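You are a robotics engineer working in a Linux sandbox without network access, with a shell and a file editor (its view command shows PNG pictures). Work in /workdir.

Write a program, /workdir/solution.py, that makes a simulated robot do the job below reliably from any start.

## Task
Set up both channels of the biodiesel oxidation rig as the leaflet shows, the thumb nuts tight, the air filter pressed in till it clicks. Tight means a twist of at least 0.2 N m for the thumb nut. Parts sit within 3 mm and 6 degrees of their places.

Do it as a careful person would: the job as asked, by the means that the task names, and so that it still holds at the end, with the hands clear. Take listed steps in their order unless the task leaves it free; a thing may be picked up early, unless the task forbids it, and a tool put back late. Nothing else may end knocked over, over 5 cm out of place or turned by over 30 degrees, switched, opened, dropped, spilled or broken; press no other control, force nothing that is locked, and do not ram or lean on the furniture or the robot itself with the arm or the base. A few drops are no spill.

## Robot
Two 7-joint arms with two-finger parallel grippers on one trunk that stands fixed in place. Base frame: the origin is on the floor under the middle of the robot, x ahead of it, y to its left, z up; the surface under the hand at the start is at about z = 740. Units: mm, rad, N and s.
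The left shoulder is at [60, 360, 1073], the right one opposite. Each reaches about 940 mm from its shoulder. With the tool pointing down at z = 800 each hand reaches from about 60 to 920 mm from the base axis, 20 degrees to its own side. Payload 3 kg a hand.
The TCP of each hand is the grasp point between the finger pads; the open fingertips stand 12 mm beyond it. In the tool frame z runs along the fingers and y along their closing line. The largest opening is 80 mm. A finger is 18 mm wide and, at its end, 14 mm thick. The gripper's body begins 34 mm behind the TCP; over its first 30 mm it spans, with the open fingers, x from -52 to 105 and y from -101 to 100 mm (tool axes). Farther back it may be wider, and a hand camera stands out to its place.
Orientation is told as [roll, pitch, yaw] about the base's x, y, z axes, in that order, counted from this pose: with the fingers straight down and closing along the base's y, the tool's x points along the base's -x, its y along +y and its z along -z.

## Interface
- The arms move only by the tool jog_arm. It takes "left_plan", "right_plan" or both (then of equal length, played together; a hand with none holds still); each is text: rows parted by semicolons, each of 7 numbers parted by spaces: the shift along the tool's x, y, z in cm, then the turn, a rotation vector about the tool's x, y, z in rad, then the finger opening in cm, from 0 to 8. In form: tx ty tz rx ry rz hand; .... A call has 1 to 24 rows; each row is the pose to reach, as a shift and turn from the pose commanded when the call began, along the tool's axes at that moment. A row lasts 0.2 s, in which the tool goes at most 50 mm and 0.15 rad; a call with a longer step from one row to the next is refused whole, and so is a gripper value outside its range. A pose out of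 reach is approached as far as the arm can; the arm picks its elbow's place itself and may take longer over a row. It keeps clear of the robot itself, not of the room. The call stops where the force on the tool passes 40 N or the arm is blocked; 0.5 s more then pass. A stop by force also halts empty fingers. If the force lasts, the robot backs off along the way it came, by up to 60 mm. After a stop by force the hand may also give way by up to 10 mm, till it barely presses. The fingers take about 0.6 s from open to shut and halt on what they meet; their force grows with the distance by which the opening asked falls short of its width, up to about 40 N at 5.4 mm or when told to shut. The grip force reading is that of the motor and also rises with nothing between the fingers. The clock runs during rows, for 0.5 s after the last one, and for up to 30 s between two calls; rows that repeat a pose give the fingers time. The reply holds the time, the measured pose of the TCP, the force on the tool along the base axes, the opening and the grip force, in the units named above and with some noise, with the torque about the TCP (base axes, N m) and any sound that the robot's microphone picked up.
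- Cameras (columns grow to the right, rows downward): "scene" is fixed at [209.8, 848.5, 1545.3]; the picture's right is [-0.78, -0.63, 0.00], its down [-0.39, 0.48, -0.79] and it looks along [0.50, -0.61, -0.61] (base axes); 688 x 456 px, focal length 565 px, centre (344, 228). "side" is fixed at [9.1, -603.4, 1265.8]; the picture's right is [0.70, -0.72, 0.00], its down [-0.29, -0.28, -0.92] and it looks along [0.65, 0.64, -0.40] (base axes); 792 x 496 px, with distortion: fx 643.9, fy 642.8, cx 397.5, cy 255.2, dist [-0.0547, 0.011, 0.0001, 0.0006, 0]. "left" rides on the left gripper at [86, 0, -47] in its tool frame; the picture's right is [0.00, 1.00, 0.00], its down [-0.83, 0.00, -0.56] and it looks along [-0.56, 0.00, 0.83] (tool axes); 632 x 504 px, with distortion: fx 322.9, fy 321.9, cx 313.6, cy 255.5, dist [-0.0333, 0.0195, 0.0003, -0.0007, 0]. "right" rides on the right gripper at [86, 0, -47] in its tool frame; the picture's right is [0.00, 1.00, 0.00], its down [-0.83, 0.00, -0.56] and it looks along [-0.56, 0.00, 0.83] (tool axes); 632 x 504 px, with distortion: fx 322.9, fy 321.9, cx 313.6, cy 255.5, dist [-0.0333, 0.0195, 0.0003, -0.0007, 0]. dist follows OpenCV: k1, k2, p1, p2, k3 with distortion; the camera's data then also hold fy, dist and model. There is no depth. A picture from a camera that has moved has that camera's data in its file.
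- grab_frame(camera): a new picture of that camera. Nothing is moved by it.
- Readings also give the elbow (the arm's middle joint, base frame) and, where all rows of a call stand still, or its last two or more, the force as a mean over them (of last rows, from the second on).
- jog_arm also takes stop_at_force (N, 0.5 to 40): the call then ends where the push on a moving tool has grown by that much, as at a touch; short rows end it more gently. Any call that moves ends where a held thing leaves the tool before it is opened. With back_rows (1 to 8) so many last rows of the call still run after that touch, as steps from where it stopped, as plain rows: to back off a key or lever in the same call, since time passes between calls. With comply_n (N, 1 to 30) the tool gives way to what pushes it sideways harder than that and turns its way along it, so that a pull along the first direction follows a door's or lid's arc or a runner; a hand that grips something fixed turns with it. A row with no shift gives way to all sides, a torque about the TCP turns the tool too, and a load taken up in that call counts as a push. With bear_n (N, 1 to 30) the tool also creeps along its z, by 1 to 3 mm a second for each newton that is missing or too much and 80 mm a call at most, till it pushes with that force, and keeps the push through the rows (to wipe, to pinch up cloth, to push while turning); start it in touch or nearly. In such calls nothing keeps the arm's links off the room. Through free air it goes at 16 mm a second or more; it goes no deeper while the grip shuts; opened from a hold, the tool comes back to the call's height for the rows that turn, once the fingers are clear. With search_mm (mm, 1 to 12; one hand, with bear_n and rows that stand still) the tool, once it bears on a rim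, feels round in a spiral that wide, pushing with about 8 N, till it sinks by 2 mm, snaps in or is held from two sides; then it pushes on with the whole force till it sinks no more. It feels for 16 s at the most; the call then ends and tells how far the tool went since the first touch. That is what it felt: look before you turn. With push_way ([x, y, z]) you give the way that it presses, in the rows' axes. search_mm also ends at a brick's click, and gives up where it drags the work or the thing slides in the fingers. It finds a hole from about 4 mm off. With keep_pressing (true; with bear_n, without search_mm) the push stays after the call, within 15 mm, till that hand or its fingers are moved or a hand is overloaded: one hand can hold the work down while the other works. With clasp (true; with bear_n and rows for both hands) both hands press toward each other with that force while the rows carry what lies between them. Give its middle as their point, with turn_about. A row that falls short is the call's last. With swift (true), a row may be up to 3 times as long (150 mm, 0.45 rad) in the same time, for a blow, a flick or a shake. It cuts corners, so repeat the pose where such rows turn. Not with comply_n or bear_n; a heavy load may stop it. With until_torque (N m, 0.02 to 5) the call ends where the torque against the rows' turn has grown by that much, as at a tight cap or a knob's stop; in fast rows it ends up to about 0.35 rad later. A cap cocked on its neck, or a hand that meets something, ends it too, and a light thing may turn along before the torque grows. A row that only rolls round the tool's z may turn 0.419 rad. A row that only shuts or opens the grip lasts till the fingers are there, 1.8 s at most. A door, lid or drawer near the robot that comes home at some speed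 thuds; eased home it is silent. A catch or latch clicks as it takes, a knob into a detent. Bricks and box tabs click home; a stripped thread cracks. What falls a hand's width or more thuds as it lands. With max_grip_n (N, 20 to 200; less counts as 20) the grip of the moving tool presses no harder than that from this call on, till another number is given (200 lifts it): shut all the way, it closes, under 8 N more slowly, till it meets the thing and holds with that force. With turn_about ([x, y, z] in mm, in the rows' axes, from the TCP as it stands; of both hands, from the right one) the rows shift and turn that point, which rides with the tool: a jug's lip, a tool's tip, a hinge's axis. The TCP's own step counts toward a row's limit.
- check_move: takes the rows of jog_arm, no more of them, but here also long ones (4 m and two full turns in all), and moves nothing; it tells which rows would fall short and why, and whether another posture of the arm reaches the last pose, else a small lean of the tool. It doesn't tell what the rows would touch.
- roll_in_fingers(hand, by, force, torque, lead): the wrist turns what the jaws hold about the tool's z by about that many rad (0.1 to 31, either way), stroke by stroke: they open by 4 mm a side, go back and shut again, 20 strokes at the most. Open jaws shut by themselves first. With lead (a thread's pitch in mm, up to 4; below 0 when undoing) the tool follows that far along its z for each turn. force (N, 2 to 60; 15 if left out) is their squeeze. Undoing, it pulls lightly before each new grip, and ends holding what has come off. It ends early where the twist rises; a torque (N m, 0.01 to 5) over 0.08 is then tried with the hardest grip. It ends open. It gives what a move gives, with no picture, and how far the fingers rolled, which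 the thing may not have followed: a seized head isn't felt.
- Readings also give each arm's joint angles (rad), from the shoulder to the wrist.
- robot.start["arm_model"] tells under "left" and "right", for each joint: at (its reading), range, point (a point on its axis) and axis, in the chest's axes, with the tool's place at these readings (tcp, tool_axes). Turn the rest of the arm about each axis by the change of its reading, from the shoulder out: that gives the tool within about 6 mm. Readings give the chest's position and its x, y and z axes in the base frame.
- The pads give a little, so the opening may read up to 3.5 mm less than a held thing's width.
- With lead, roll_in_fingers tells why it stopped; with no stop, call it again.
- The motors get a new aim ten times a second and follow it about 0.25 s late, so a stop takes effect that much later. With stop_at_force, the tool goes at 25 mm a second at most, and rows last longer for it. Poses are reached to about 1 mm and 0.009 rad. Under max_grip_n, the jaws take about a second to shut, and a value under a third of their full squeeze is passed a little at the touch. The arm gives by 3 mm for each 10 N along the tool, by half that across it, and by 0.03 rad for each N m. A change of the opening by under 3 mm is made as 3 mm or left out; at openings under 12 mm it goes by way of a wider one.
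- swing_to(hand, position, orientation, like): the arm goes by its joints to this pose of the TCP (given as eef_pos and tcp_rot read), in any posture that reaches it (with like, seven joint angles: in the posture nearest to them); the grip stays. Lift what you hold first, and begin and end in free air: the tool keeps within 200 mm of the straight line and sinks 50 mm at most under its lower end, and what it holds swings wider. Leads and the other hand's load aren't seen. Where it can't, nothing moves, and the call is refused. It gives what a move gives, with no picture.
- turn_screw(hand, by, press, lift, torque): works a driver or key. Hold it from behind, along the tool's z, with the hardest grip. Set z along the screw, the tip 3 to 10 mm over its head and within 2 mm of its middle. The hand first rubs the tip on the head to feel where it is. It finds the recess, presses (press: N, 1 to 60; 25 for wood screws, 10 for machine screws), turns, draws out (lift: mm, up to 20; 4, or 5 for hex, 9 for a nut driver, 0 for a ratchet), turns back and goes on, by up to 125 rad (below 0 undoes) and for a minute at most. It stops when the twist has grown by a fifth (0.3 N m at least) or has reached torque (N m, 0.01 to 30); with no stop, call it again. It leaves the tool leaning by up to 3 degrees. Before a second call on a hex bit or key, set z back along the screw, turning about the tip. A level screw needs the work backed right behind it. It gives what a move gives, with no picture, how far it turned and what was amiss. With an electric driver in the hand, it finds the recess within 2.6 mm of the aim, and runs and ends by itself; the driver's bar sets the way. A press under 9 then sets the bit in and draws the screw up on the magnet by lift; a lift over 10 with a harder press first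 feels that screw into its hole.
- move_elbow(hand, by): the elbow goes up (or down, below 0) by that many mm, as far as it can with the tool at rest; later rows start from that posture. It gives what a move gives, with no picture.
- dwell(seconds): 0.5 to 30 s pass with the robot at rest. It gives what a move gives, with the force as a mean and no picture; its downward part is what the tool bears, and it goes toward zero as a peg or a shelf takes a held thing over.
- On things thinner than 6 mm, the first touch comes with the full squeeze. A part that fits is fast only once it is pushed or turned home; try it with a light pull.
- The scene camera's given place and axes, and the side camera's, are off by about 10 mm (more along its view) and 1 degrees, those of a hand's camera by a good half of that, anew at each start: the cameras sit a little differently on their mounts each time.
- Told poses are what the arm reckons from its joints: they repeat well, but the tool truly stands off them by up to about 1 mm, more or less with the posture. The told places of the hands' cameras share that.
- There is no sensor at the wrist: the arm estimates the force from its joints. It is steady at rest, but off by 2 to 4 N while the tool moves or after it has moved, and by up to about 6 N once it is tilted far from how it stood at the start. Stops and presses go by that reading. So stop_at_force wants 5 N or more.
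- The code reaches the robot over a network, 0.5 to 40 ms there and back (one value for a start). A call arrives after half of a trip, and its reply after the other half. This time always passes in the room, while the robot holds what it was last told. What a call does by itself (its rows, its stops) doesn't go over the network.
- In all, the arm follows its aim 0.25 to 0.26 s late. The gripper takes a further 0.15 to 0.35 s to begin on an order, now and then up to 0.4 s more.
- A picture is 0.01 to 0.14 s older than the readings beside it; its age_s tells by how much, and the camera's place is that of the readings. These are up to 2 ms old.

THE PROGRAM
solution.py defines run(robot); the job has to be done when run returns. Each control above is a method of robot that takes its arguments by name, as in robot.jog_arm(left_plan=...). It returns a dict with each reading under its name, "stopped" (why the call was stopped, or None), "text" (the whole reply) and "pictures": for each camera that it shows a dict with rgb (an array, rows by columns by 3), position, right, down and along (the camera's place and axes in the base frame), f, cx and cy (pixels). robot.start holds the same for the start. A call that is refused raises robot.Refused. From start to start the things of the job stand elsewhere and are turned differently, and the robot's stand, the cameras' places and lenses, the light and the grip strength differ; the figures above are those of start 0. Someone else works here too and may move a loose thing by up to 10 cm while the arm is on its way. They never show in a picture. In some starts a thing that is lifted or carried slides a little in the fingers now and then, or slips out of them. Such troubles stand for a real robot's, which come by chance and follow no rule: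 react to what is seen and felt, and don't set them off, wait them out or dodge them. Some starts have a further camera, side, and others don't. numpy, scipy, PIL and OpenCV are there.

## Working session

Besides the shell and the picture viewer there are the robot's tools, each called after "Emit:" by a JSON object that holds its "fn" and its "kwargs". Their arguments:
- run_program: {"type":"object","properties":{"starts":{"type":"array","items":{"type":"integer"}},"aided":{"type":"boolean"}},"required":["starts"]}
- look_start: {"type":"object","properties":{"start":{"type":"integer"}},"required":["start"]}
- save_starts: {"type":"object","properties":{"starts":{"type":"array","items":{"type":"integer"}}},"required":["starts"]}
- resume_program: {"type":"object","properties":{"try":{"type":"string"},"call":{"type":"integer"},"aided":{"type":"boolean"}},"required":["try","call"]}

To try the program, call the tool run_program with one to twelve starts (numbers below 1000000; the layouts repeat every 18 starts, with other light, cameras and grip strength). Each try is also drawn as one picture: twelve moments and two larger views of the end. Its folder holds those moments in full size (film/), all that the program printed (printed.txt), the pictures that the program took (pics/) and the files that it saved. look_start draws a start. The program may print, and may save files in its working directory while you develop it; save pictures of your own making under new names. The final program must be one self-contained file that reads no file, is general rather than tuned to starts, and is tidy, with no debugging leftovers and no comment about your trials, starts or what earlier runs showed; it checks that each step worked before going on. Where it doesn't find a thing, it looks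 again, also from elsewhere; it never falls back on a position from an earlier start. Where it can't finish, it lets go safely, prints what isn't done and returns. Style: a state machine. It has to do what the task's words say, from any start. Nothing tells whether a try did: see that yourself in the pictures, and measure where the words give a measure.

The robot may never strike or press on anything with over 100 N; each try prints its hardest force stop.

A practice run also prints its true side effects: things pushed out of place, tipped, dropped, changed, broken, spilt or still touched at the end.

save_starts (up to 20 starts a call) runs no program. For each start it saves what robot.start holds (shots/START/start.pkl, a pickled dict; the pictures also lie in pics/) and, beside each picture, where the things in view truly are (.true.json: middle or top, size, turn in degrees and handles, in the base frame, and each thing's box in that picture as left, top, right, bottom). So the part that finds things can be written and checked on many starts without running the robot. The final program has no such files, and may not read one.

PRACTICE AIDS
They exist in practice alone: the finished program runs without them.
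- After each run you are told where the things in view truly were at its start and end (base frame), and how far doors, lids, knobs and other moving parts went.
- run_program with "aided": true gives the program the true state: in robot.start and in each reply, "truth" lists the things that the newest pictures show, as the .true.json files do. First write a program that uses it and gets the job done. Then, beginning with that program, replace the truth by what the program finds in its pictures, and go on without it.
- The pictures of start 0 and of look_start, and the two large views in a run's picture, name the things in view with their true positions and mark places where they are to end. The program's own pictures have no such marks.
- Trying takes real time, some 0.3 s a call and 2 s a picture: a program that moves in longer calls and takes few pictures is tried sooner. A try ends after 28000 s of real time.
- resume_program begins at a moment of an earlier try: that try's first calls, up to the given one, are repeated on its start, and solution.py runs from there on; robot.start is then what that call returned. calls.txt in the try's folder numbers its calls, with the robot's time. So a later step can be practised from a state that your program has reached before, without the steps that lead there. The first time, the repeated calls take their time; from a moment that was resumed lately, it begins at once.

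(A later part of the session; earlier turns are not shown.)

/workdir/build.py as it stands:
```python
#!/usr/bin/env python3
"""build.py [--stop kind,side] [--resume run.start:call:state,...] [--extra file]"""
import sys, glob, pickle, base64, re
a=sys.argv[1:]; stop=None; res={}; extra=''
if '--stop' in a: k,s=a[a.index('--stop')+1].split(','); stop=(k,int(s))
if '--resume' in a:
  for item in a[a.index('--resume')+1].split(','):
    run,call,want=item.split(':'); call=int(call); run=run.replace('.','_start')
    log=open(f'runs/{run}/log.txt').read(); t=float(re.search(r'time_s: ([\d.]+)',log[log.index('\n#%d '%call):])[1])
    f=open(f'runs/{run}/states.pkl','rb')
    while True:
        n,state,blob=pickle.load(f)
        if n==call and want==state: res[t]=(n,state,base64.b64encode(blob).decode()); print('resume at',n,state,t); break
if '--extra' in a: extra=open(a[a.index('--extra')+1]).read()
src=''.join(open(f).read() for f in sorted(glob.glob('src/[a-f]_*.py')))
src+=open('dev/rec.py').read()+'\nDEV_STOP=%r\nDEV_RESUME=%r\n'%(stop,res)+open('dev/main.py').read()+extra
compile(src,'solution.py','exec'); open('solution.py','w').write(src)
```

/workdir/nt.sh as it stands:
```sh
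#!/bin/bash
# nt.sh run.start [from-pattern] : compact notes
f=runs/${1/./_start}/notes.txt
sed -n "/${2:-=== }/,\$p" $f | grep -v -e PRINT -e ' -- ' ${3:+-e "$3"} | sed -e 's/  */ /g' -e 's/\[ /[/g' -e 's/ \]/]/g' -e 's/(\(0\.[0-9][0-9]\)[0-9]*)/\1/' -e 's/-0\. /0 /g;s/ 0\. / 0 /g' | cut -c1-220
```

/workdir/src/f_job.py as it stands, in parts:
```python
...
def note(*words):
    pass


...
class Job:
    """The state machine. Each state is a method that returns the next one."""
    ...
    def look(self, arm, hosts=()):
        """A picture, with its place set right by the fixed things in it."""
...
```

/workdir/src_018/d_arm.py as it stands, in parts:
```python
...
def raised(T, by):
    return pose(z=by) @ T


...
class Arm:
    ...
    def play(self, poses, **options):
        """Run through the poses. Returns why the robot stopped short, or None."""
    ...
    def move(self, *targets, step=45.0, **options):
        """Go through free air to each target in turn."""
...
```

```bash
cd /workdir; for r in 020.7 021.11; do echo "== $r"; ./nt.sh $r "search" | grep -v -e " look " -e review -e refit -e " try " -e standing -e " search " | cut -c1-130 | head -48; grep -e '^#' -e "^stopped.*limit" runs/${r/./_start}/log.txt | grep -B1 "^stopped" | grep -v '^--' | sed -e 's/jog_arm.*rows ..//' -e 's/stopped in \(row [0-9]*\).*limit at \([0-9]* N\).*/   \1 \2/' | paste - - | cut -c1-140; done
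```

```text
== 020.7
 63 found probe [757.83 -267.81 779.12] 0.60
=== [('probe', 0)] call 63 t=108
 63 plan probe right seat 4.52 [743.93 -256.59 805.38] 1.51 [685.3 50.28 823.85] 0.04 0.00
 65 located 0.11 [3.88 -4.23 2.61 5.17 -2.81 -5.]
 65 SETBACK 3 search
 71 found probe [752.83 -264.27 784.74] 0.99
=== [('probe', 0)] call 71 t=151
 71 plan probe right seat 4.53 [728.15 -254.28 802.03] 2.83 [685.3 50.28 823.85] 0.04 0.00
 74 located 0.92 [-0.54 0.73 -0.38 14.9 8.5 -6.83]
 76 down True [-0.06 0.2 -0.03 0 0. -0.]
 77 gap 18.00 [3.9 -0.6 0.]
 79 SETBACK 4 approach
 82 located 0.58 [-2.44 1.03 -3.69 -0.84 2.04 0.43]
 82 SETBACK 5 choose
=== [('probe', 0)] call 82 t=193
 82 plan probe right seat 0.52 [734.43 -257.89 800.16] -0.55 [685.3 50.28 820.85] 2.92 0.40
 85 located 0.74 [-1.75 -0.96 -3.11 -9.01 -6.11 4.43]
 85 SETBACK 6 choose
=== [('probe', 0)] call 85 t=209
 85 plan probe right seat 2.13 [735.72 -258.06 801.92] -0.54 [685.3 50.28 823.85] 2.92 0.40
 87 located 0.46 [-3.33 -0.64 -5.27 -22.68 -2.02 11.55]
 87 SETBACK 7 search
 93 found probe [753.84 -265.24 784.8] 0.95
=== [('probe', 0)] call 93 t=229
 93 plan probe right seat 4.18 [730.21 -254.9 803.32] 1.51 [685.3 50.28 823.85] 0.04 0.00
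 95 located 0.82 [-0.8 -1.38 -0.07 -4.97 21.42 2.46]
 97 down True [0.08 0.19 0.2 0 0 -0.]
 98 gap 0.00 [6.4 -2.2 3.6]
 100 SETBACK 8 approach
 103 located 0.73 [-0.24 -0.63 1.15 -24.93 30.74 12.85]
 103 SETBACK 9 search
 109 found cup [622.97 -344.32 775.05] 0.00
=== [('probe', 0)] call 109 t=281
 109 plan probe right seat 5.27 [728.25 -254. 801.97] 2.80 [685.3 50.28 823.85] 0.04 0.00
 112 located 0.88 [-0.59 1.99 -0.76 25.13 2.72 -11.87]
 114 down True [0.08 0.32 -0.04 0 0 -0.]
 115 gap 0.00 [8.3 4.1 5.8]
 117 SETBACK 10 approach
 120 located 0.92 [0.45 0.03 0.11 1.61 -11.01 -0.21]
 122 down True [0.21 -0.52 0.31 0 0 0.]
 123 gap 18.30 [-3.9 -9. -6.4]
 125 SETBACK 11 approach
 128 located 0.46 [-1.82 0.26 -2.49 11.84 5.63 -6.26]
 128 SETBACK 12 search
 134 found probe [753.97 -265.17 784.4] 0.75
=== [('probe', 0)] call 134 t=329
 134 plan probe right seat 8.88 [734.07 -256.5 807.57] 1.90 [685.3 50.28 823.85] 0.04 0.00
 137 located 0.49 [3.24 2.33 3.01 8.51 -0.79 -6.49]
#77  -0.00000 0.00000 0.00000 -0.00000 -0.00000 0.00000 0.00000'}	   row 1 66 N
#98  0.00000 -0.00000 0.00000 0.00000 -0.00000 -0.00000 0.00000'}	   row 1 64 N
#115  0.00000 -0.00000 0.00000 0.00000 -0.00000 -0.00000 0.00000'}	   row 1 108 N
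#116  -0.00000 -0.00000 0.00000 -0.00000 -0.00000 0.00000 2.30000'}	   row 1 97 N
#123  0.00000 -0.00000 0.00000 0.00000 0.00000 0.00000 0.00000'}	   row 1 53 N
#149  0.00000 0.00000 0.00000 -0.00000 -0.00000 -0.00000 0.00000'}	   row 1 92 N
== 021.11
 98 found probe [756.27 -269. 778.32] 0.25
=== [('probe', 0)] call 98 t=155
 98 plan probe right seat 9.02 [760.71 -262.55 809.09] -1.14 [688.24 49.17 823.76] 0.04 0.00
 100 located 0.17 [5.59 2.51 1.48 4.58 3.04 -4.59]
 100 SETBACK 3 search
 106 found probe [757.49 -266.18 786.85] 1.07
=== [('probe', 0)] call 106 t=194
 106 plan probe right over 0.29 [759.26 -262.4 796.61] 1.19 [759.26 -262.4 796.61] 1.19 0.02
 108 located 0.74 [-0.81 -1.03 -1.61 -22.58 -0.79 9.79]
 110 down True [-0.22 -0.19 0.11 0 0 0.]
 111 gap 0.00 [2.4 0.9 5.6]
 113 SETBACK 4 approach
 116 located 0.76 [0.29 0.38 0.54 13.27 0.63 -5.76]
 118 down True [0.06 -0.45 0.3 0 0 -0.]
 119 gap 2.30 [-0.8 -0.9 0.7]
 121 SETBACK 5 approach
 124 located 0.95 [0.23 -0.08 0.33 -0.88 -0.71 0.45]
 126 down True [-0.52 -0.19 -0.76 0 0 0.]
 127 gap 14.50 [1.7 -1.8 0.4]
 128 gripped [0.63] [46.] [-0.21 0.44 0.22 10.11 -2.13 -0.01] [-33.59 -0.55 -4.47]
 129 SETBACK 6 recover
 129 SETBACK 7 search
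 130 BLOCKED stopped in row 1 (right hand): the force on the tool passed its limit at 40 N (the readings are from after the stop);
 130 SETBACK 8 back_off
 137 found probe [757.33 -267.64 784.41] 0.97
=== [('probe', 0)] call 137 t=266
 137 plan nut right aside 7.85 [637.13 -14.32 755.76] 0.04 [645.96 -240.79 755.76] -1.05 0.00
 139 located 0.92 [0.04 0 0. 0 0. 0.]
 141 down True [0.08 -0.36 -0.21 0 0 -0.]
 142 gap 24.90 [1.2 0.4 0.5]
 143 gripped [0.6] [53.] [-0.32 -0.23 0 0 0. 0.28] [0.34 0.12 0.26]
 147 SETBACK 9 choose
=== [('probe', 0)] call 147 t=313
 147 plan nut left aside 4.56 [611.65 57.16 755.76] -2.88 [646.52 339.21 755.76] 2.70 0.00
 151 located 0.96 [-0.16 -0.3 0 0. 0 0.]
 153 down True [-0.22 0.07 -0.18 0 0.01 0.]
 154 gap 23.50 [-0.5 0.7 1.2]
 155 gripped [0.] [0.] [0. 0 0. 0 0. 0.] [0.27 0.2 -0.09]
 159 SETBACK 10 choose
=== [('probe', 0)] call 159 t=349
 159 plan head left aside 8.90 [558.37 -72.68 756.76] 2.03 [606.7 488.7 756.76] -1.52 0.00
 162 located 0.91 [0.13 -0.18 0 0. 0 1.65]
 164 down True [-0.75 0.66 0.03 0 0 0.]
 165 gap 37.10 [0.5 0.1 0.6]
 166 gripped [0.88] [149.] [-0.37 -0.48 0 0 0. 12.13] [1.59 0.31 0.31]
 171 SETBACK 11 choose
=== [('probe', 0)] call 171 t=381
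 171 SETBACK 12 search
#111  0.00000 0.00000 -0.00000 0.00000 -0.00000 0.00000 0.00000'}	   row 1 42 N
#119  0.00000 0.00000 0.00000 0.00000 -0.00000 0.00000 0.00000'}	   row 1 67 N
#127  0.00000 0.00000 0.00000 -0.00000 -0.00000 0.00000 0.00000'}	   row 1 50 N
#129  -18.99401 26.65984 -18.82670 -0.20679 -1.04934 -0.34469 0.00000'}	   row 2 40 N
#130  1.69538 4.13754 -13.79845 -0.01003 -0.00264 1.05654 0.00000'}	   row 1 40 N
#131  0.04050 0.01350 -4.49980 -0.00000 0.00000 0.00000 0.00000'}	   row 2 40 N
#200  0.00000 0.00000 -0.00000 0.00000 0.00000 0.00000 0.00000'}	   row 1 65 N
#202  -1.03886 -0.09664 -3.86153 -0.00000 0.00000 0.00000 0.00000', 'stop_at_force': 30}	   row 3 49 N
#203  -0.00000 0.00000 0.00000 0.00000 -0.00000 0.00000 2.30000'}	   row 3 40 N
#204  1.20005 0.72094 -4.27670 0.00000 -0.00000 -0.00000 2.30000'}	   row 3 40 N
```

```bash
cd /workdir && cat > /tmp/x2.py <<'E'

def search(self):
    arm, hold = self.arm, self.hold
    arm.opening = 34
    arm.move(raised(hold.take, 50)); v = self.look(arm)
    arm.move(raised(hold.take, 20))
    s = arm.move(hold.take, step=6, stop_at_force=8); note("down", s)
    arm.opening = 0; s = arm.play([arm.goal] * 5, max_grip_n=20); note("gap", arm.gap, arm.force, s); arm.look()
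    s = arm.play([raised(arm.goal, 5 * k) for k in range(1, 12)]); note("up", arm.gap, arm.force, s); arm.look()
    s = arm.play([raised(arm.goal, 5 * k) for k in range(1, 4)]); note("up", arm.gap, arm.force, s); arm.look()
    return None
Job.search = search
E
python3 build.py --resume 019.7:57:search,019.11:92:search --extra /tmp/x2.py
```

```text
resume at 57 search 99.1
resume at 92 search 146.4
```

Emit:
{"fn": "resume_program", "kwargs": {"try": "019_start7", "call": 57}}

```text
start 7: the program ran to its end; ended at 108 s after 10 calls; force stops 1, the hardest at 196 N; side effects: none; picture: runs/022_start7/film.png
truly, at the start (base frame, mm): heat sleeve middle [662.0, 306.0, 769.0], turned -103.0 degrees; reaction tube middle [775.0, 407.0, 806.0], turned -90.0 degrees; measuring cup middle [570.0, 401.0, 775.0], turned -85.0 degrees; cup cover middle [578.0, 304.0, 752.0], turned -99.0 degrees; tube head middle [561.0, 166.0, 747.0], turned 109.0 degrees; air lance middle [780.0, 300.0, 817.0], turned 0.0 degrees; electrode middle [757.0, -160.0, 788.0], turned -90.0 degrees; vapour bridge middle [807.0, -190.0, 796.0], turned -90.0 degrees; heat sleeve middle [691.0, -188.0, 769.0], turned -116.0 degrees; reaction tube middle [775.0, 347.0, 806.0], turned -90.0 degrees; measuring cup middle [640.0, -299.0, 775.0], turned -114.0 degrees; cup cover middle [600.0, -186.0, 752.0], turned 106.0 degrees; tube head middle [564.0, -77.0, 747.0], turned -89.0 degrees; air lance middle [780.0, 258.0, 817.0], turned 0.0 degrees; electrode middle [757.0, -210.0, 788.0], turned -90.0 degrees; vapour bridge middle [807.0, -290.0, 796.0], turned -90.0 degrees
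truly, at the end (base frame, mm): heat sleeve middle [662.0, 306.0, 769.0], turned -103.0 degrees; reaction tube middle [775.0, 407.0, 806.0], turned -90.0 degrees; measuring cup middle [570.0, 401.0, 775.0], turned -85.0 degrees; cup cover middle [578.0, 304.0, 752.0], turned -99.0 degrees; tube head middle [561.0, 166.0, 747.0], turned 109.0 degrees; air lance middle [780.0, 300.0, 817.0], turned 0.0 degrees; electrode middle [757.0, -160.0, 788.0], turned -90.0 degrees; vapour bridge middle [807.0, -190.0, 796.0], turned -90.0 degrees; heat sleeve middle [691.0, -188.0, 769.0], turned -116.0 degrees; reaction tube middle [775.0, 347.0, 806.0], turned -90.0 degrees; measuring cup middle [640.0, -299.0, 775.0], turned -114.0 degrees; cup cover middle [600.0, -186.0, 752.0], turned 106.0 degrees; tube head middle [564.0, -77.0, 747.0], turned -89.0 degrees; air lance middle [780.0, 258.0, 817.0], turned 0.0 degrees; electrode middle [757.0, -210.0, 788.0], turned -90.0 degrees; vapour bridge middle [807.0, -290.0, 796.0], turned -90.0 degrees
Not done: the temperature probe
Not done: the heat sleeve of channel B
```

```bash
cd /workdir && wc src/*.py && cat build.py && cat ed.py && ls
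```

```text
  435  2688 20202 src/a_vision.py
  190  1117  7905 src/b_shapes.py
  152   910  7310 src/c_finding.py
  207  1018  8496 src/d_arm.py
  274  1978 13592 src/e_planning.py
  771  4565 39382 src/f_job.py
 2029 12276 96887 total
#!/usr/bin/env python3
"""build.py [--stop kind,side] [--resume run.start:call:state,...] [--extra file]"""
import sys, glob, pickle, base64, re
a=sys.argv[1:]; stop=None; res={}; extra=''
if '--stop' in a: k,s=a[a.index('--stop')+1].split(','); stop=(k,int(s))
if '--resume' in a:
  for item in a[a.index('--resume')+1].split(','):
    run,call,want=item.split(':'); call=int(call); run=run.replace('.','_start')
    log=open(f'runs/{run}/log.txt').read(); t=float(re.search(r'time_s: ([\d.]+)',log[log.index('\n#%d '%call):])[1])
    f=open(f'runs/{run}/states.pkl','rb')
    while True:
        n,state,blob=pickle.load(f)
        if n==call and want==state: res[t]=(n,state,base64.b64encode(blob).decode()); print('resume at',n,state,t); break
if '--extra' in a: extra=open(a[a.index('--extra')+1]).read()
src=''.join(open(f).read() for f in sorted(glob.glob('src/[a-f]_*.py')))
src+=open('dev/rec.py').read()+'\nDEV_STOP=%r\nDEV_RESUME=%r\n'%(stop,res)+open('dev/main.py').read()+extra
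compile(src,'solution.py','exec'); open('solution.py','w').write(src)
def sub(f,a,b,n=1):
    f='src/'+{'a':'a_vision','b':'b_shapes','c':'c_finding','d':'d_arm','e':'e_planning','f':'f_job'}[f]+'.py' if len(f)==1 else f
    s=open(f).read(); assert s.count(a)>=1,(f,a); assert n==0 or s.count(a)==1,('many',f,a); open(f,'w').write(s.replace(a,b))
def between(f,a,b,new):
    """replace from marker a up to (not including) marker b"""
    f='src/'+{'a':'a_vision','b':'b_shapes','c':'c_finding','d':'d_arm','e':'e_planning','f':'f_job'}[f]+'.py' if len(f)==1 else f
    s=open(f).read(); i=s.index(a); j=s.index(b,i+1) if b else len(s); open(f,'w').write(s[:i]+new+s[j:])
ba.py
base.py
build.py
cal007.pkl
col.py
corr_L.npy
corr_R.npy
dev
dims.py
ed.py
ev.sh
fit13.pkl
geo.py
ins.py
layouts.txt
lg.sh
lib_dev.py
m1.py
m2.py
m3.py
nt.sh
o1.py
o10.py
o11.py
o12.py
o13.py
o14.py
o15.py
o16.py
o17.py
o18.py
o19.py
o2.py
o20.py
o3.py
o4.py
o5.py
o6.py
o7.py
o8.py
o9.py
off.py
ov.py
pics
rp.py
runs
shots
show.py
slips.py
solution.py
src
src_010
src_012
src_018
start0
sum.sh
t1.py
t2.py
t3.py
t4.py
t5.py
tri.py
v
```

```bash
cd /workdir && cat src/a_vision.py src/b_shapes.py
```

```text
import sys  # dev
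from dataclasses import dataclass
from functools import cached_property
from itertools import chain, islice, product

import cv2
import numpy as np
from numpy.linalg import inv
from scipy.optimize import least_squares
from scipy.spatial.transform import Rotation

UP = np.array([0.0, 0.0, 1.0])

# Hue (degrees), its tolerance, and the least and most saturation.
COLOURS = {"red": (0, 12, 0.25, 1.01), "orange": (21, 9, 0.35, 1.01), "yellow": (40, 10, 0.35, 1.01),
           "green": (139, 14, 0.24, 1.01), "glass": (162, 24, 0.045, 0.3), "sky": (202, 10, 0.2, 1.01),
           "blue": (221, 10, 0.33, 1.01)}


# ---------------------------------------------------------------- poses (4 x 4, mm)

def pose(x=0.0, y=0.0, z=0.0, yaw=0.0):
    c, s = np.cos(yaw), np.sin(yaw)
    return np.array([[c, -s, 0, x], [s, c, 0, y], [0, 0, 1, z], [0, 0, 0, 1.0]])


def twist(v):
    """The pose made of a shift and a rotation vector."""
    T = np.eye(4)
    T[:3, 3] = v[:3]
    T[:3, :3] = cv2.Rodrigues(np.array(v[3:], float))[0]
    return T


def untwist(T):
    return np.r_[T[:3, 3], Rotation.from_matrix(T[:3, :3]).as_rotvec()]


def turn(x=0.0, y=0.0, z=0.0):
    return twist([0, 0, 0, x, y, z])


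def apply(T, points):
    return np.asarray(points, float) @ T[:3, :3].T + T[:3, 3]


def unit(v):
    return v / (np.linalg.norm(v, axis=-1, keepdims=True) + 1e-12)


def yaw_of(T):
    return float(np.arctan2(T[1, 0], T[0, 0]))


def lean_of(T):
    return float(np.arccos(np.clip(T[2, 2], -1, 1)))


def wrap(a):
    return (a + np.pi) % (2 * np.pi) - np.pi


# ---------------------------------------------------------------- shapes

class Shape:
    """A rigid thing as a camera sees it: sampled edges, and the solids that hide edges.

    An edge's sign is +1 where its outer side is the brighter one, -1 where it is the
    darker one and 0 where either may be.
    """

    def __init__(self, clear=False):
        self.clear = clear
        self.edges = []
        self.cylinders = []
        self.boxes = []
        self.colour, self.spots, self.depth = None, np.zeros((0, 3)), 0.0

    def paint(self, colour, spots, depth=0.0):
        """Name the shape's colour, and points at which it shows from all sides; a band lies so deep round them."""
        self.colour, self.spots, self.depth = colour, np.array(spots, float), depth

    def add(self, other, T):
        """Take in another shape, set upright at a multiple of a quarter turn."""
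        s = other.samples
        self.edges.append((np.c_[apply(T, s[:, :3]), s[:, 3:6] @ T[:3, :3].T, s[:, 6:9] @ T[:3, :3].T, s[:, 9:]], ""))
        for x, y, z0, z1, r in () if other.clear else other.cylinders:
            self.cylinders.append((*apply(T, (x, y, z0)), z1 + T[2, 3], r))
        for box in other.boxes:
            self.boxes.append(np.sort(apply(T, box.reshape(2, 3)), axis=0).ravel())

    def edge(self, points, along, outward, sign=0, radius=0.0, tag=""):
        n = len(points)
        self.edges.append((np.c_[points, np.broadcast_to(along, (n, 3)), np.broadcast_to(outward, (n, 3)),
                                 np.full(n, radius), np.full(n, sign)], tag))

    def circle(self, x, y, z, r, sign=0, start=0.0, end=2 * np.pi, tag=""):
        n = int(np.clip((end - start) * r / 2.0, 4 + 2 * (end - start), 48))
        a = start + (np.arange(n) + 0.5) / n * (end - start)
        out = np.c_[np.cos(a), np.sin(a), np.zeros(n)]
        self.edge(r * out + (x, y, z), np.cross(UP, out), out, sign, tag=tag)

    def line(self, a, b, outward=(0, 0, 0), sign=0, radius=0.0, tag=""):
        a, b = np.array(a, float), np.array(b, float)
        n = int(np.clip(np.linalg.norm(b - a) / 2.0, 3, 22))
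        self.edge(a + np.outer((np.arange(n) + 0.5) / n, b - a), unit(b - a), outward, sign, radius, tag)

    def rod(self, a, b, r, sign=0, tag=""):
        """The two outlines of a round bar."""
        self.line(a, b, sign=sign, radius=r, tag=tag)
        self.line(a, b, sign=sign, radius=-r, tag=tag)

    def cylinder(self, x, y, z0, z1, r, ends=(True, True), sign=0, tag=""):
        margin = min(1.5, (z1 - z0) / 4)
        self.rod((x, y, z0 + margin), (x, y, z1 - margin), r, sign, tag)
        for z, seen in zip((z0, z1), ends):
            if seen:
                self.circle(x, y, z, r, tag=tag)
        self.cylinders.append((x, y, z0, z1, r))

    def box(self, lo, hi, inset=2.0, foot=True, tag=""):
        lo, hi = np.array(lo, float), np.array(hi, float)
        for axis in range(3):
            u, v = (axis + 1) % 3, (axis + 2) % 3
            for cu in (lo, hi):
                for cv in (lo, hi):
                    a, b = np.zeros(3), np.zeros(3)
                    a[u] = b[u] = cu[u]
                    a[v] = b[v] = cv[v]
                    a[axis], b[axis] = lo[axis] + inset, hi[axis] - inset
                    if foot or max(a[2], b[2]) > lo[2]:
                        self.line(a, b, tag=tag)
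        self.boxes.append(np.r_[lo, hi])

    def done(self):
        self.samples = np.vstack([e for e, _ in self.edges]) if self.edges else np.zeros((0, 11))
        self.group = np.repeat(np.arange(len(self.edges)), [len(e) for e, _ in self.edges])
        self.tags = np.array([tag for _, tag in self.edges], str)[self.group]
        self.cylinders = np.array(self.cylinders, float).reshape(-1, 5)
        self.boxes = np.array(self.boxes, float).reshape(-1, 6)
        x, y, z0, z1, r = self.cylinders.T
        corners = np.vstack([self.samples[:, :3], self.boxes.reshape(-1, 3), np.c_[x - r, y - r, z0], np.c_[x + r, y + r, z1]])
        self.lo, self.hi = corners.min(0), corners.max(0)
        self.bounds = np.r_[self.lo, self.hi][None]
        self.girth = min(self.hi[:2] - self.lo[:2]) / 2
        self.middle, self.radius = (self.lo + self.hi) / 2, np.linalg.norm(self.hi - self.lo) / 2
        return self

    @cached_property
    def skin(self):
        """Points a few mm apart on the solids' surfaces."""
        def marks(a, b, step=5.0):
            return np.linspace(a, b, int(np.ceil((b - a) / step)) + 1)

        points = []
        for box in self.boxes:
            p = np.stack(np.meshgrid(*map(marks, box[:3], box[3:])), -1).reshape(-1, 3)
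            points.append(p[((p == box[:3]) | (p == box[3:])).any(1)])
        for x, y, z0, z1, r in self.cylinders:
            for radius, z in [(r, z) for z in marks(z0, z1, 8)] + [(q, z1) for q in marks(0, r, 7)[:-1]]:
                a = marks(0, 2 * np.pi, 3.5 / max(radius, 2))[1:]
                points.append(np.c_[x + radius * np.cos(a), y + radius * np.sin(a), np.full(len(a), z)])
        return np.vstack(points)

    def outline(self, eye):
        """Edge points, their directions and their outer sides, seen from eye."""
        s = self.samples
        side = unit(np.cross(s[:, 3:6], s[:, :3] - eye))
        radius = s[:, 9:10]
        outward = np.where(radius != 0, side * np.sign(radius), s[:, 6:9])
        return s[:, :3] + side * radius, s[:, 3:6], outward

    def contains(self, points):
        x, y, z0, z1, r = self.cylinders.T[:, :, None]
        in_cylinders = (np.hypot(points[:, 0] - x, points[:, 1] - y) < r) & (points[:, 2] > z0) & (points[:, 2] < z1)
        in_boxes = ((points > self.boxes[:, None, :3]) & (points < self.boxes[:, None, 3:])).all(-1)
        return in_cylinders.any(0) | in_boxes.any(0)

    def hides(self, points, eye, grow):
        """Which points this shape, grown by so much, hides from eye."""
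        d = eye - points
        d = np.where(np.abs(d) < 1e-9, 1e-9, d)

        def crossed(lo, hi):
            t0, t1 = (lo - grow - points) / d, (hi + grow - points) / d
            near, far = np.minimum(t0, t1).max(-1), np.maximum(t0, t1).min(-1)
            return (near < far) & (far > 0) & (near < 1)

        hidden = crossed(self.lo, self.hi)
        if not hidden.any():
            return hidden
        points, d = points[hidden], d[hidden]
        x, y, z0, z1, r = self.cylinders.T[:, :, None]
        px, py = points[:, 0] - x, points[:, 1] - y
        a = d[:, 0] ** 2 + d[:, 1] ** 2
        b = px * d[:, 0] + py * d[:, 1]
        disc = b * b - a * (px * px + py * py - (r + grow) ** 2)
        root = np.sqrt(np.maximum(disc, 0))
        t0, t1 = (z0 - grow - points[:, 2]) / d[:, 2], (z1 + grow - points[:, 2]) / d[:, 2]
        near = np.maximum((-b - root) / a, np.minimum(t0, t1))
        far = np.minimum((-b + root) / a, np.maximum(t0, t1))
        hidden[hidden] = (((disc > 0) & (near < far) & (far > 0) & (near < 1)).any(0)
                          | crossed(self.boxes[:, None, :3], self.boxes[:, None, 3:]).any(0))
        return hidden


class Body:
    """A shape at a pose."""

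    def __init__(self, shape, T):
        self.shape, self.T = shape, T

    @property
    def middle(self):
        return self.T[:3, :3] @ self.shape.middle + self.T[:3, 3]


def finger_shape(gap):
    """The gripper in its tool frame, as far as it hides things."""
    s = Shape()
    for side in (-1, 1):
        for x, y0, y1, z0, z1 in ((10, -1, 16, -9, 13), (11, 4, 22, -20, -5), (12, 2, 28, -40, -16)):
            ys = sorted((side * (gap / 2 + y0), side * (gap / 2 + y1)))
            s.boxes.append((-x, ys[0], z0, x, ys[1], z1))
    s.boxes.append((-20, -101, -100, 20, 101, -34))
    return s.done()


# ---------------------------------------------------------------- pictures

class View:
    """A picture, with the pose that its camera had and the hand as it stood in the camera's frame."""

    def __init__(self, picture, T, hand):
        self.T, self.hand = T, hand
        self.rgb = np.asarray(picture["rgb"])
        self.image = cv2.GaussianBlur(self.rgb.astype(np.float32), (0, 0), 0.6)
        self.f = np.array([picture["f"], picture.get("fy", picture["f"])], float)
        self.c = np.array([picture["cx"], picture["cy"]], float)
        self.dist = np.array(picture.get("dist", np.zeros(5)), float)
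        self.size = np.array(self.rgb.shape[1::-1])
        self.fields, self.masks = {}, {}

    @property
    def eye(self):
        return self.T[:3, 3]

    def lens(self, q):
        """Pixels of points that are given in the camera's frame."""
        z = np.maximum(q[..., 2], 1.0)
        x, y = np.clip(q[..., 0] / z, -2, 2), np.clip(q[..., 1] / z, -2, 2)
        k1, k2, p1, p2, k3 = self.dist
        r = x * x + y * y
        s = 1 + r * (k1 + r * (k2 + r * k3))
        return np.stack([x * s + 2 * p1 * x * y + p2 * (r + 2 * x * x),
                         y * s + p1 * (r + 2 * y * y) + 2 * p2 * x * y], -1) * self.f + self.c

    def project(self, points):
        return self.lens(apply(inv(self.T), points))

    def rays(self, pixels):
        K = np.array([[self.f[0], 0, self.c[0]], [0, self.f[1], self.c[1]], [0, 0, 1]])
        xy = cv2.undistortPoints(np.array(pixels, float).reshape(-1, 1, 2), K, self.dist).reshape(-1, 2)
        return unit(np.c_[xy, np.ones(len(xy))] @ self.T[:3, :3].T)

    def on_level(self, pixels, z):
        d = self.rays(pixels)
        return self.eye + d * ((z - self.eye[2]) / np.minimum(d[:, 2], -1e-3))[:, None]

    def inside(self, pixels, margin=4):
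        return ((pixels > margin) & (pixels < self.size - 1 - margin)).all(-1)

    def sample(self, pixels, image=None):
        image = self.image if image is None else image
        pixels = np.asarray(pixels, np.float32)
        flat = pixels.reshape(-1, 2)
        rows = -(-len(flat) // 512)
        flat = np.resize(flat, (rows, 512, 2))
        out = cv2.remap(image, flat, None, cv2.INTER_LINEAR, borderMode=cv2.BORDER_REPLICATE)
        count = int(np.prod(pixels.shape[:-1]))
        return out.reshape((-1,) + image.shape[2:])[:count].reshape(pixels.shape[:-1] + image.shape[2:])

    def sees(self, points, scene, own=None, through_glass=True):
        """Which points lie in the picture with nothing of the scene in front of them."""
        seen = self.inside(self.project(points)) & ((points - self.eye) @ self.T[:3, 2] > 15)
        if not seen.any():
            return seen
        hand = Body(self.hand.shape, self.T @ self.hand.T)
        screens = [(hand, 0.7)] + [(b, -0.35) for b in scene if b is not own] + ([(own, -0.25)] if own else [])
        middles = np.array([body.middle for body, _ in screens]) - self.eye
        along = np.maximum(unit(points[seen] - self.eye) @ middles.T, 0).max(0)
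        misses = np.sqrt(np.maximum((middles ** 2).sum(1) - along ** 2, 0))
        for (body, grow), miss in zip(screens, misses):
            if miss < body.shape.radius and not (body.shape.clear and through_glass) and seen.any():
                back = inv(body.T)
                seen[seen] = ~body.shape.hides(apply(back, points[seen]), apply(back, self.eye), grow)
        return seen

    def edges_of(self, body, scene):
        """The body's visible edge samples: numbers, points (its own frame), pixels, normals."""
        points, along, outward = body.shape.outline(apply(inv(body.T), self.eye))
        index = np.flatnonzero(self.sees(apply(body.T, points), scene, body))
        points, along, outward = points[index], along[index], outward[index]
        M = inv(self.T) @ body.T
        pixels = self.lens(apply(M, points))
        step = self.lens(apply(M, points + 0.2 * along)) - pixels
        normals = unit(step)[:, ::-1] * (1, -1)
        side = ((self.lens(apply(M, points + 0.2 * outward)) - pixels) * normals).sum(1)
        normals[side < 0] *= -1
        scale = 0.2 * self.f[0] / np.maximum(apply(M, points)[:, 2], 1)
        keep = np.linalg.norm(step, axis=1) > 0.25 * scale
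        return index[keep], points[keep], pixels[keep], normals[keep]

    def field(self, scale):
        """Edges of about that many pixels' width, as strength times (cos, sin) of twice their direction."""
        if scale not in self.fields:
            image = cv2.GaussianBlur(self.image, (0, 0), 0.75 * scale)
            gx, gy = (cv2.Sobel(image, cv2.CV_32F, *d) * scale / 5 for d in ((1, 0), (0, 1)))
            light = 3 * (image.mean(2) + 20)
            doubled = np.dstack([(gx * gx - gy * gy).sum(2), 2 * (gx * gy).sum(2)]) / light[..., None]
            strength = np.linalg.norm(doubled, axis=2, keepdims=True)
            self.fields[scale] = doubled / (strength + 0.12)
        return self.fields[scale]

    def mask(self, colour):
        """Where the picture has this colour, once the grey of the room is made neutral."""
        if not self.masks:
            image = cv2.GaussianBlur(self.image, (0, 0), 0.9)
            pixels, cast = image[::4, ::4].reshape(-1, 3), np.ones(3)
            for tolerance in (0.3, 0.1, 0.06):
                q = pixels / cast
                grey = pixels[(np.ptp(q, axis=1) < tolerance * q.max(1)) & (q.max(1) > 50) & (q.max(1) < 235)]
                if len(grey):
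                    cast = np.median(grey / grey.mean(1, keepdims=True), axis=0)
            hue, sat, value = cv2.split(cv2.cvtColor((image / cast).astype(np.float32), cv2.COLOR_RGB2HSV))
            for name, (middle, width, least, most) in COLOURS.items():
                near = np.abs((hue - middle + 180) % 360 - 180) < width
                self.masks[name] = near & (sat > least) & (sat < most) & (value > 25)
            around = cv2.resize(cv2.medianBlur(value[::4, ::4].clip(0, 255).astype(np.uint8), 51), tuple(self.size))
            self.masks["black"] = (value < 0.78 * around) & (sat * value < 22)
        return self.masks[colour].astype(np.float32)

    def contrast(self, pixels, normals, signs, offsets):
        """Strength of an edge across each normal, at each of the offsets along it."""
        along = normals[:, None, ::-1] * (1, -1)
        line = pixels[:, None] + normals[:, None] * offsets[None, :, None]
        across = 0.75 * normals[:, None]
        outer = sum(self.sample(line + across + k * along) for k in (-1.2, 0, 1.2)) / 3
        inner = sum(self.sample(line - across + k * along) for k in (-1.2, 0, 1.2)) / 3
        step = outer - inner
        strength = np.linalg.norm(step, axis=2) / np.sqrt(3 * ((outer + inner).mean(2) / 2 + 20))
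        return np.where(step.sum(2) * signs[:, None] < 0, 0.15 * strength, strength)

    def nearest_edges(self, pixels, normals, signs, reach):
        """For each sample the offset of the likeliest edge within reach, and a weight for it."""
        offsets = np.arange(-reach - 0.5, reach + 0.75, 0.5)
        g = self.contrast(pixels, normals, signs, offsets)
        peak = (g[:, 1:-1] >= g[:, :-2]) & (g[:, 1:-1] > g[:, 2:])
        score = np.where(peak, np.sqrt(np.minimum(g[:, 1:-1], 3.0)), 0) * np.exp(-0.5 * (offsets[1:-1] / (0.8 * reach)) ** 2)
        k = score.argmax(1) + 1
        rows = np.arange(len(k))
        a, b, c = g[rows, k - 1], g[rows, k], g[rows, k + 1]
        found = offsets[k] + 0.25 * (a - c) / np.minimum(a - 2 * b + c, -1e-6)
        weight = np.clip((b - 0.22) / 0.6, 0, 1) * (score.max(1) > 0)
        return np.where(weight > 0, found, 0), weight


# ---------------------------------------------------------------- fitting shapes to pictures

class Unknown:
    """A pose that a fit may change, with the spread (mm, rad) of its first guess on each axis.

    It moves bodies and views. The axes are those of the body's or the camera's own frame,
    or of the frame given in it; a spread of zero holds an axis fixed.
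    """

    def __init__(self, movers, spread, frame=None):
        self.movers = list(movers)
        self.spread = np.array(spread, float)
        self.frame = np.eye(4) if frame is None else frame
        self.value = np.zeros(6)

    def change(self, step):
        self.value += step
        D = self.frame @ twist(step) @ inv(self.frame)
        for mover in self.movers:
            mover.T = mover.T @ D


def fit(views, bodies, unknowns, scene, reaches=(6, 4, 2.5, 2, 1.5, 1.5)):
    """Change the unknowns till the bodies' edges lie on the pictures' edges.

    Returns for each body the share of its visible edge samples that met an edge, and their number.
    """
    n = 6 * len(unknowns)
    spread = np.concatenate([u.spread for u in unknowns]) if unknowns else np.zeros(0)
    free = spread > 0
    nudges = [twist(d) for d in np.diag([0.01] * 3 + [1e-4] * 3)]
    for reach in reaches:
        rows, gaps, weights = [], [], []
        met, seen = np.zeros(len(bodies)), np.zeros(len(bodies))
        for view in views:
            for b, body in enumerate(bodies):
                index, points, pixels, normals = view.edges_of(body, scene)
                if not len(index):
                    continue
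                gap, weight = view.nearest_edges(pixels, normals, body.shape.samples[index, 10], reach)
                met[b] += ((np.abs(gap) < 1.1) * np.minimum(3 * weight, 1)).sum()
                seen[b] += len(index)
                M = inv(view.T) @ body.T
                J = np.zeros((len(index), n))
                for k, u in enumerate(unknowns):
                    moves_view = any(m is view for m in u.movers)
                    if moves_view or any(m is body for m in u.movers):
                        for axis in np.flatnonzero(u.spread):
                            D = u.frame @ nudges[axis] @ inv(u.frame)
                            moved = view.lens(apply(inv(D) @ M if moves_view else M @ D, points))
                            J[:, 6 * k + axis] = ((moved - pixels) * normals).sum(1) / (0.01 if axis < 3 else 1e-4)
                rows.append(J[:, free])
                gaps.append(gap)
                weights.append(weight)
        if not rows or not free.any():
            break
        J, gap, weight = np.vstack(rows), np.concatenate(gaps), np.concatenate(weights)
        value = np.concatenate([u.value for u in unknowns])[free]
        prior = 6.0 / spread[free] ** 2
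        step = np.zeros(free.sum())
        for scale in (reach, 0.5 * reach, 0.35 * reach, 0.35 * reach):
            w = weight / (1 + ((gap - J @ step) / scale) ** 2) ** 1.5
            step = np.linalg.solve((J * w[:, None]).T @ J + np.diag(prior), J.T @ (w * gap) - prior * value)
        full = np.zeros(n)
        full[free] = step
        for k, u in enumerate(unknowns):
            u.change(full[6 * k:6 * k + 6])
    return met / np.maximum(seen, 1), seen


# ---------------------------------------------------------------- the rig and its parts
# Sizes in mm. The rig's origin is on the bench between the wells, x to the back, y to channel A.
# A part's origin is on its main axis at its lowest point.

DECK = 55.0
WELL_Y, POST_Y, RING_Y, PORT_X, PORT_Y = 42.0, 77.0, 117.0, 50.0, 35.0
AIR_X, PROBE_X = 50.0, -38.0
RACK_TOP = 42.0
OUTER_LEG = {"bridge": 28.0}    # how far the legs are off the origin, where none is on it


def rig_shape():
    s = Shape()
    s.boxes.append((-60, -153, 0, 70, 153, DECK))
    s.line((-60, -72, DECK), (-60, 72, DECK), tag="front")
    s.line((70, -72, DECK), (70, 72, DECK), (1, 0, 0), 1, tag="back")
    s.circle(AIR_X, 0, DECK, 3.0, 1, tag="air")
    s.circle(PROBE_X, 0, DECK, 2.3, 1, tag="probe")
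    for side in (1, -1):
        s.line((-56, side * 76, DECK - 0.6), (66, side * 76, DECK - 0.6), (0, side, 0), 1, tag="seam")
        s.circle(0, side * WELL_Y, DECK, 20.4, 1, tag="well")
        s.circle(0, side * RING_Y, DECK + 7, 25.6, -1, tag="ring")
        s.circle(0, side * RING_Y, DECK + 8, 30, 1, tag="ring")
        s.circle(0, side * RING_Y, DECK, 30, 1, tag="ring")
        s.circle(0, side * RING_Y, DECK, 25.6, -1, tag="ring")
        for a in np.linspace(0, 2 * np.pi, 40, endpoint=False):
            s.cylinders.append((27.8 * np.cos(a), side * RING_Y + 27.8 * np.sin(a), DECK, DECK + 7.5, 2.4))
        s.cylinder(0, side * POST_Y, DECK, 125, 6.5, (False, True), tag="post")
        s.cylinder(0, side * POST_Y, 125, 151.2, 4, (False, False), tag="stud")
        s.circle(0, side * POST_Y, 152.3, 3.1, tag="stud top")
        s.cylinder(PORT_X, side * PORT_Y, DECK, 123.4, 4.9, (False, False), tag="pipe")
        s.cylinder(PORT_X, side * PORT_Y, 123.4, 141.4, 7.4, tag="port")
        s.circle(PORT_X, side * PORT_Y, 140.8, 3.2, 1, tag="port hole")
    s.paint("black", [(x, y, DECK) for x in (-10, 10) for y in (-WELL_Y, WELL_Y)])
    return s.done()


def sleeve_shape():
    s = Shape()
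    s.cylinder(0, 0, 1, 46, 20, (True, False), tag="body")
    s.cylinder(0, 0, 46, 58, 23, tag="flange")
    s.circle(0, 0, 58, 17.5, tag="bore")
    return s.done()


def glass_shape(r, height):
    s = Shape(clear=True)
    s.cylinder(0, 0, 0.4, height - 0.3, r - 0.15, tag="wall")
    s.circle(0, 0, height - 0.3, r - 2, tag="bore")
    s.circle(0, 0, height - 16, r + 0.2, tag="band")
    s.circle(0, 0, height - 13, r + 0.2, tag="band")
    s.paint("glass", [(0, 0, z) for z in np.linspace(0.4, 0.9, 8) * height])
    return s.done()


def plate(s, r, ear, ear_r, z0, z1):
    """A drop-shaped plate whose ear lies on the x axis."""
    a = np.arccos((r - ear_r) / ear)
    for z in (z0, z1):
        s.circle(0, 0, z, r, start=a, end=2 * np.pi - a, tag="round")
        s.circle(ear, 0, z, ear_r, start=-a, end=a, tag="ear")
        s.circle(ear, 0, z, 4.4, tag="ear hole")
        for side in (1, -1):
            n = np.array([np.cos(a), side * np.sin(a), 0])
            s.line(n * r + (0, 0, z), n * ear_r + (ear, 0, z), n, tag="flank")
    for t in np.linspace(0, 1, 9):
        s.cylinders.append((t * ear, 0, z0, z1, r + t * (ear_r - r)))


def cover_shape():
    s = Shape()
    plate(s, 26.85, 40, 8.85, 7, 15)
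    s.circle(-9, 0, 15, 6.3, 1, tag="hole")
    s.cylinder(12, 0, 15, 23, 6.4, tag="boss")
    s.circle(12, 0, 22.6, 3.25, 1, tag="boss hole")
    s.cylinder(0, 0, 0, 7, 21, (True, False), tag="spigot")
    s.circle(-9, 0, 0, 6.3, 1)
    s.circle(12, 0, 0, 3.25, 1)
    s.paint("blue", [(x, y, 15) for x, y in ((-21, 0), (-8, 17), (-8, -17), (10, 16), (10, -16), (28, 6), (28, -6))])
    return s.done()


def head_shape():
    s = Shape()
    plate(s, 18.85, 35, 8.85, 7, 15)
    s.circle(7, 0, 15, 3.35, 1, tag="hole")
    s.circle(-7, 0, 15, 3.35, 1, tag="hole")
    s.cylinder(0, 0, 0, 7, 12, (True, False), tag="spigot")
    s.circle(7, 0, 0, 3.35, 1)
    s.circle(-7, 0, 0, 3.35, 1)
    s.paint("red", [(x, y, 15) for x, y in ((-14, 0), (0, 12), (0, -12), (14, 8), (14, -8), (24, 0))])
    return s.done()


def nut_shape():
    s = Shape()
    s.cylinder(0, 0, 4, 14, 13, tag="knurl")
    s.cylinder(0, 0, 0, 4, 8, (True, False), tag="collar")
    s.circle(0, 0, 14, 4, 1, tag="hole")
    s.circle(0, 0, 0, 4, 1, tag="hole")
    s.paint("black", [(x, y, 11) for x, y in ((7, 0), (-7, 0), (0, 7), (0, -7))])
    return s.done()


def lance_shape():
    """The long leg on the z axis, the short one 50 mm along x."""
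    s = Shape()
    s.cylinder(0, 0, 0, 105, 2.9, (True, False), tag="long leg")
    s.cylinder(50, 0, 93, 105, 2.9, (True, False), tag="short leg")
    for x in (0, 50):
        s.cylinder(x, 0, 105, 111.5, 4.85, tag="collar")
        s.cylinder(x, 0, 111.5, 130, 2.9, (False, False), tag="neck")
    s.box((14, -5.8, 132.6), (36, 5.8, 146.8), tag="block")
    s.boxes += [(-2, -2.9, 130, 13, 2.9, 142), (37, -2.9, 130, 52, 2.9, 142)]
    s.paint("green", [(x, 0, 140) for x in (19, 25, 31)] + [(0, 0, 108), (50, 0, 108)])
    return s.done()


def bridge_shape():
    s = Shape()
    for x in (-28, 28):
        s.cylinder(x, 0, 0, 14, 3, (True, False), tag="leg")
        s.cylinder(x, 0, 14, 20, 4.85, tag="collar")
        s.cylinder(x, 0, 20, 39, 2.8, (False, False), tag="neck")
    s.box((-11.7, -5.8, 41.5), (11.7, 5.8, 55.6), tag="block")
    s.boxes += [(-30, -2.8, 39, -13, 2.8, 51), (13, -2.8, 39, 30, 2.8, 51)]
    s.paint("yellow", [(x, 0, 48.5) for x in (-7, 0, 7)] + [(-28, 0, 17), (28, 0, 17)])
    return s.done()


def electrode_shape():
    s = Shape()
    s.cylinder(0, 0, 0, 58, 5.9, (True, False), tag="shaft")
    s.cylinder(0, 0, 58, 82.5, 8.9, tag="cap")
    s.circle(0, 0, 84, 7.5, tag="top")
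    s.paint("black", [(0, 0, z) for z in (42, 50, 58, 66)])
    return s.done()


def probe_shape():
    s = Shape()
    s.cylinder(0, 0, 0.5, 36, 1.9, (True, False), tag="shaft")
    s.cylinder(0, 0, 36, 64.5, 7, tag="cap")
    s.circle(0, 0, 66, 5.5, tag="top")
    s.paint("orange", [(0, 0, z) for z in (42, 51, 60)])
    return s.done()


def filter_shape():
    s = Shape()
    s.cylinder(0, 0, 1.5, 12, 2.8, (True, False), tag="shaft")
    s.cylinder(0, 0, 12.5, 56, 11, tag="cap")
    s.circle(0, 0, 26, 11, tag="band")
    s.circle(0, 0, 44, 11, tag="band")
    s.circle(0, 0, 58, 9, tag="top")
    s.paint("sky", [(0, 0, z) for z in (29, 33, 37, 41)], 11)
    return s.done()


def rack_shape(depth, width):
    s = Shape()
    s.box((-depth / 2, -width / 2, 0), (depth / 2, width / 2, RACK_TOP), foot=False, tag="rack")
    return s.done()


SHAPES = {"rig": rig_shape(), "sleeve": sleeve_shape(), "tube": glass_shape(16, 120),
          "cup": glass_shape(25, 70), "cover": cover_shape(), "head": head_shape(), "nut": nut_shape(),
          "lance": lance_shape(), "bridge": bridge_shape(), "electrode": electrode_shape(),
          "probe": probe_shape(), "filter": filter_shape(),
          "glass rack": rack_shape(76, 204), "electrode rack": rack_shape(80, 210)}

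# What each rack holds, and where in its own frame.
SLOTS = {"glass rack": [("lance", pose(-23.5, -83.5, 5) @ turn(y=0.022)), ("lance", pose(-23.5, -41.5, 5) @ turn(y=0.022)),
                        ("tube", pose(-1, 5.5, 6)), ("tube", pose(-1, 65.5, 6))],
         "electrode rack": [("bridge", pose(30, 55, 28, np.pi / 2)), ("bridge", pose(30, -45, 28, np.pi / 2)),
                            ("electrode", pose(-20, 85, 6)), ("electrode", pose(-20, 35, 6)),
                            ("probe", pose(-20, -20, 6)), ("filter", pose(-20, -75, 30))]}


def full_rack(name):
    """A rack with all that it holds, in the colour of its first two parts."""
    s = Shape()
    s.add(SHAPES[name], np.eye(4))
    for kind, slot in SLOTS[name]:
        s.add(SHAPES[kind], slot)
    first = [(SHAPES[kind], slot) for kind, slot in SLOTS[name][:2]]
    s.paint(first[0][0].colour, np.vstack([apply(slot, shape.spots) for shape, slot in first]))
    return s.done()
```

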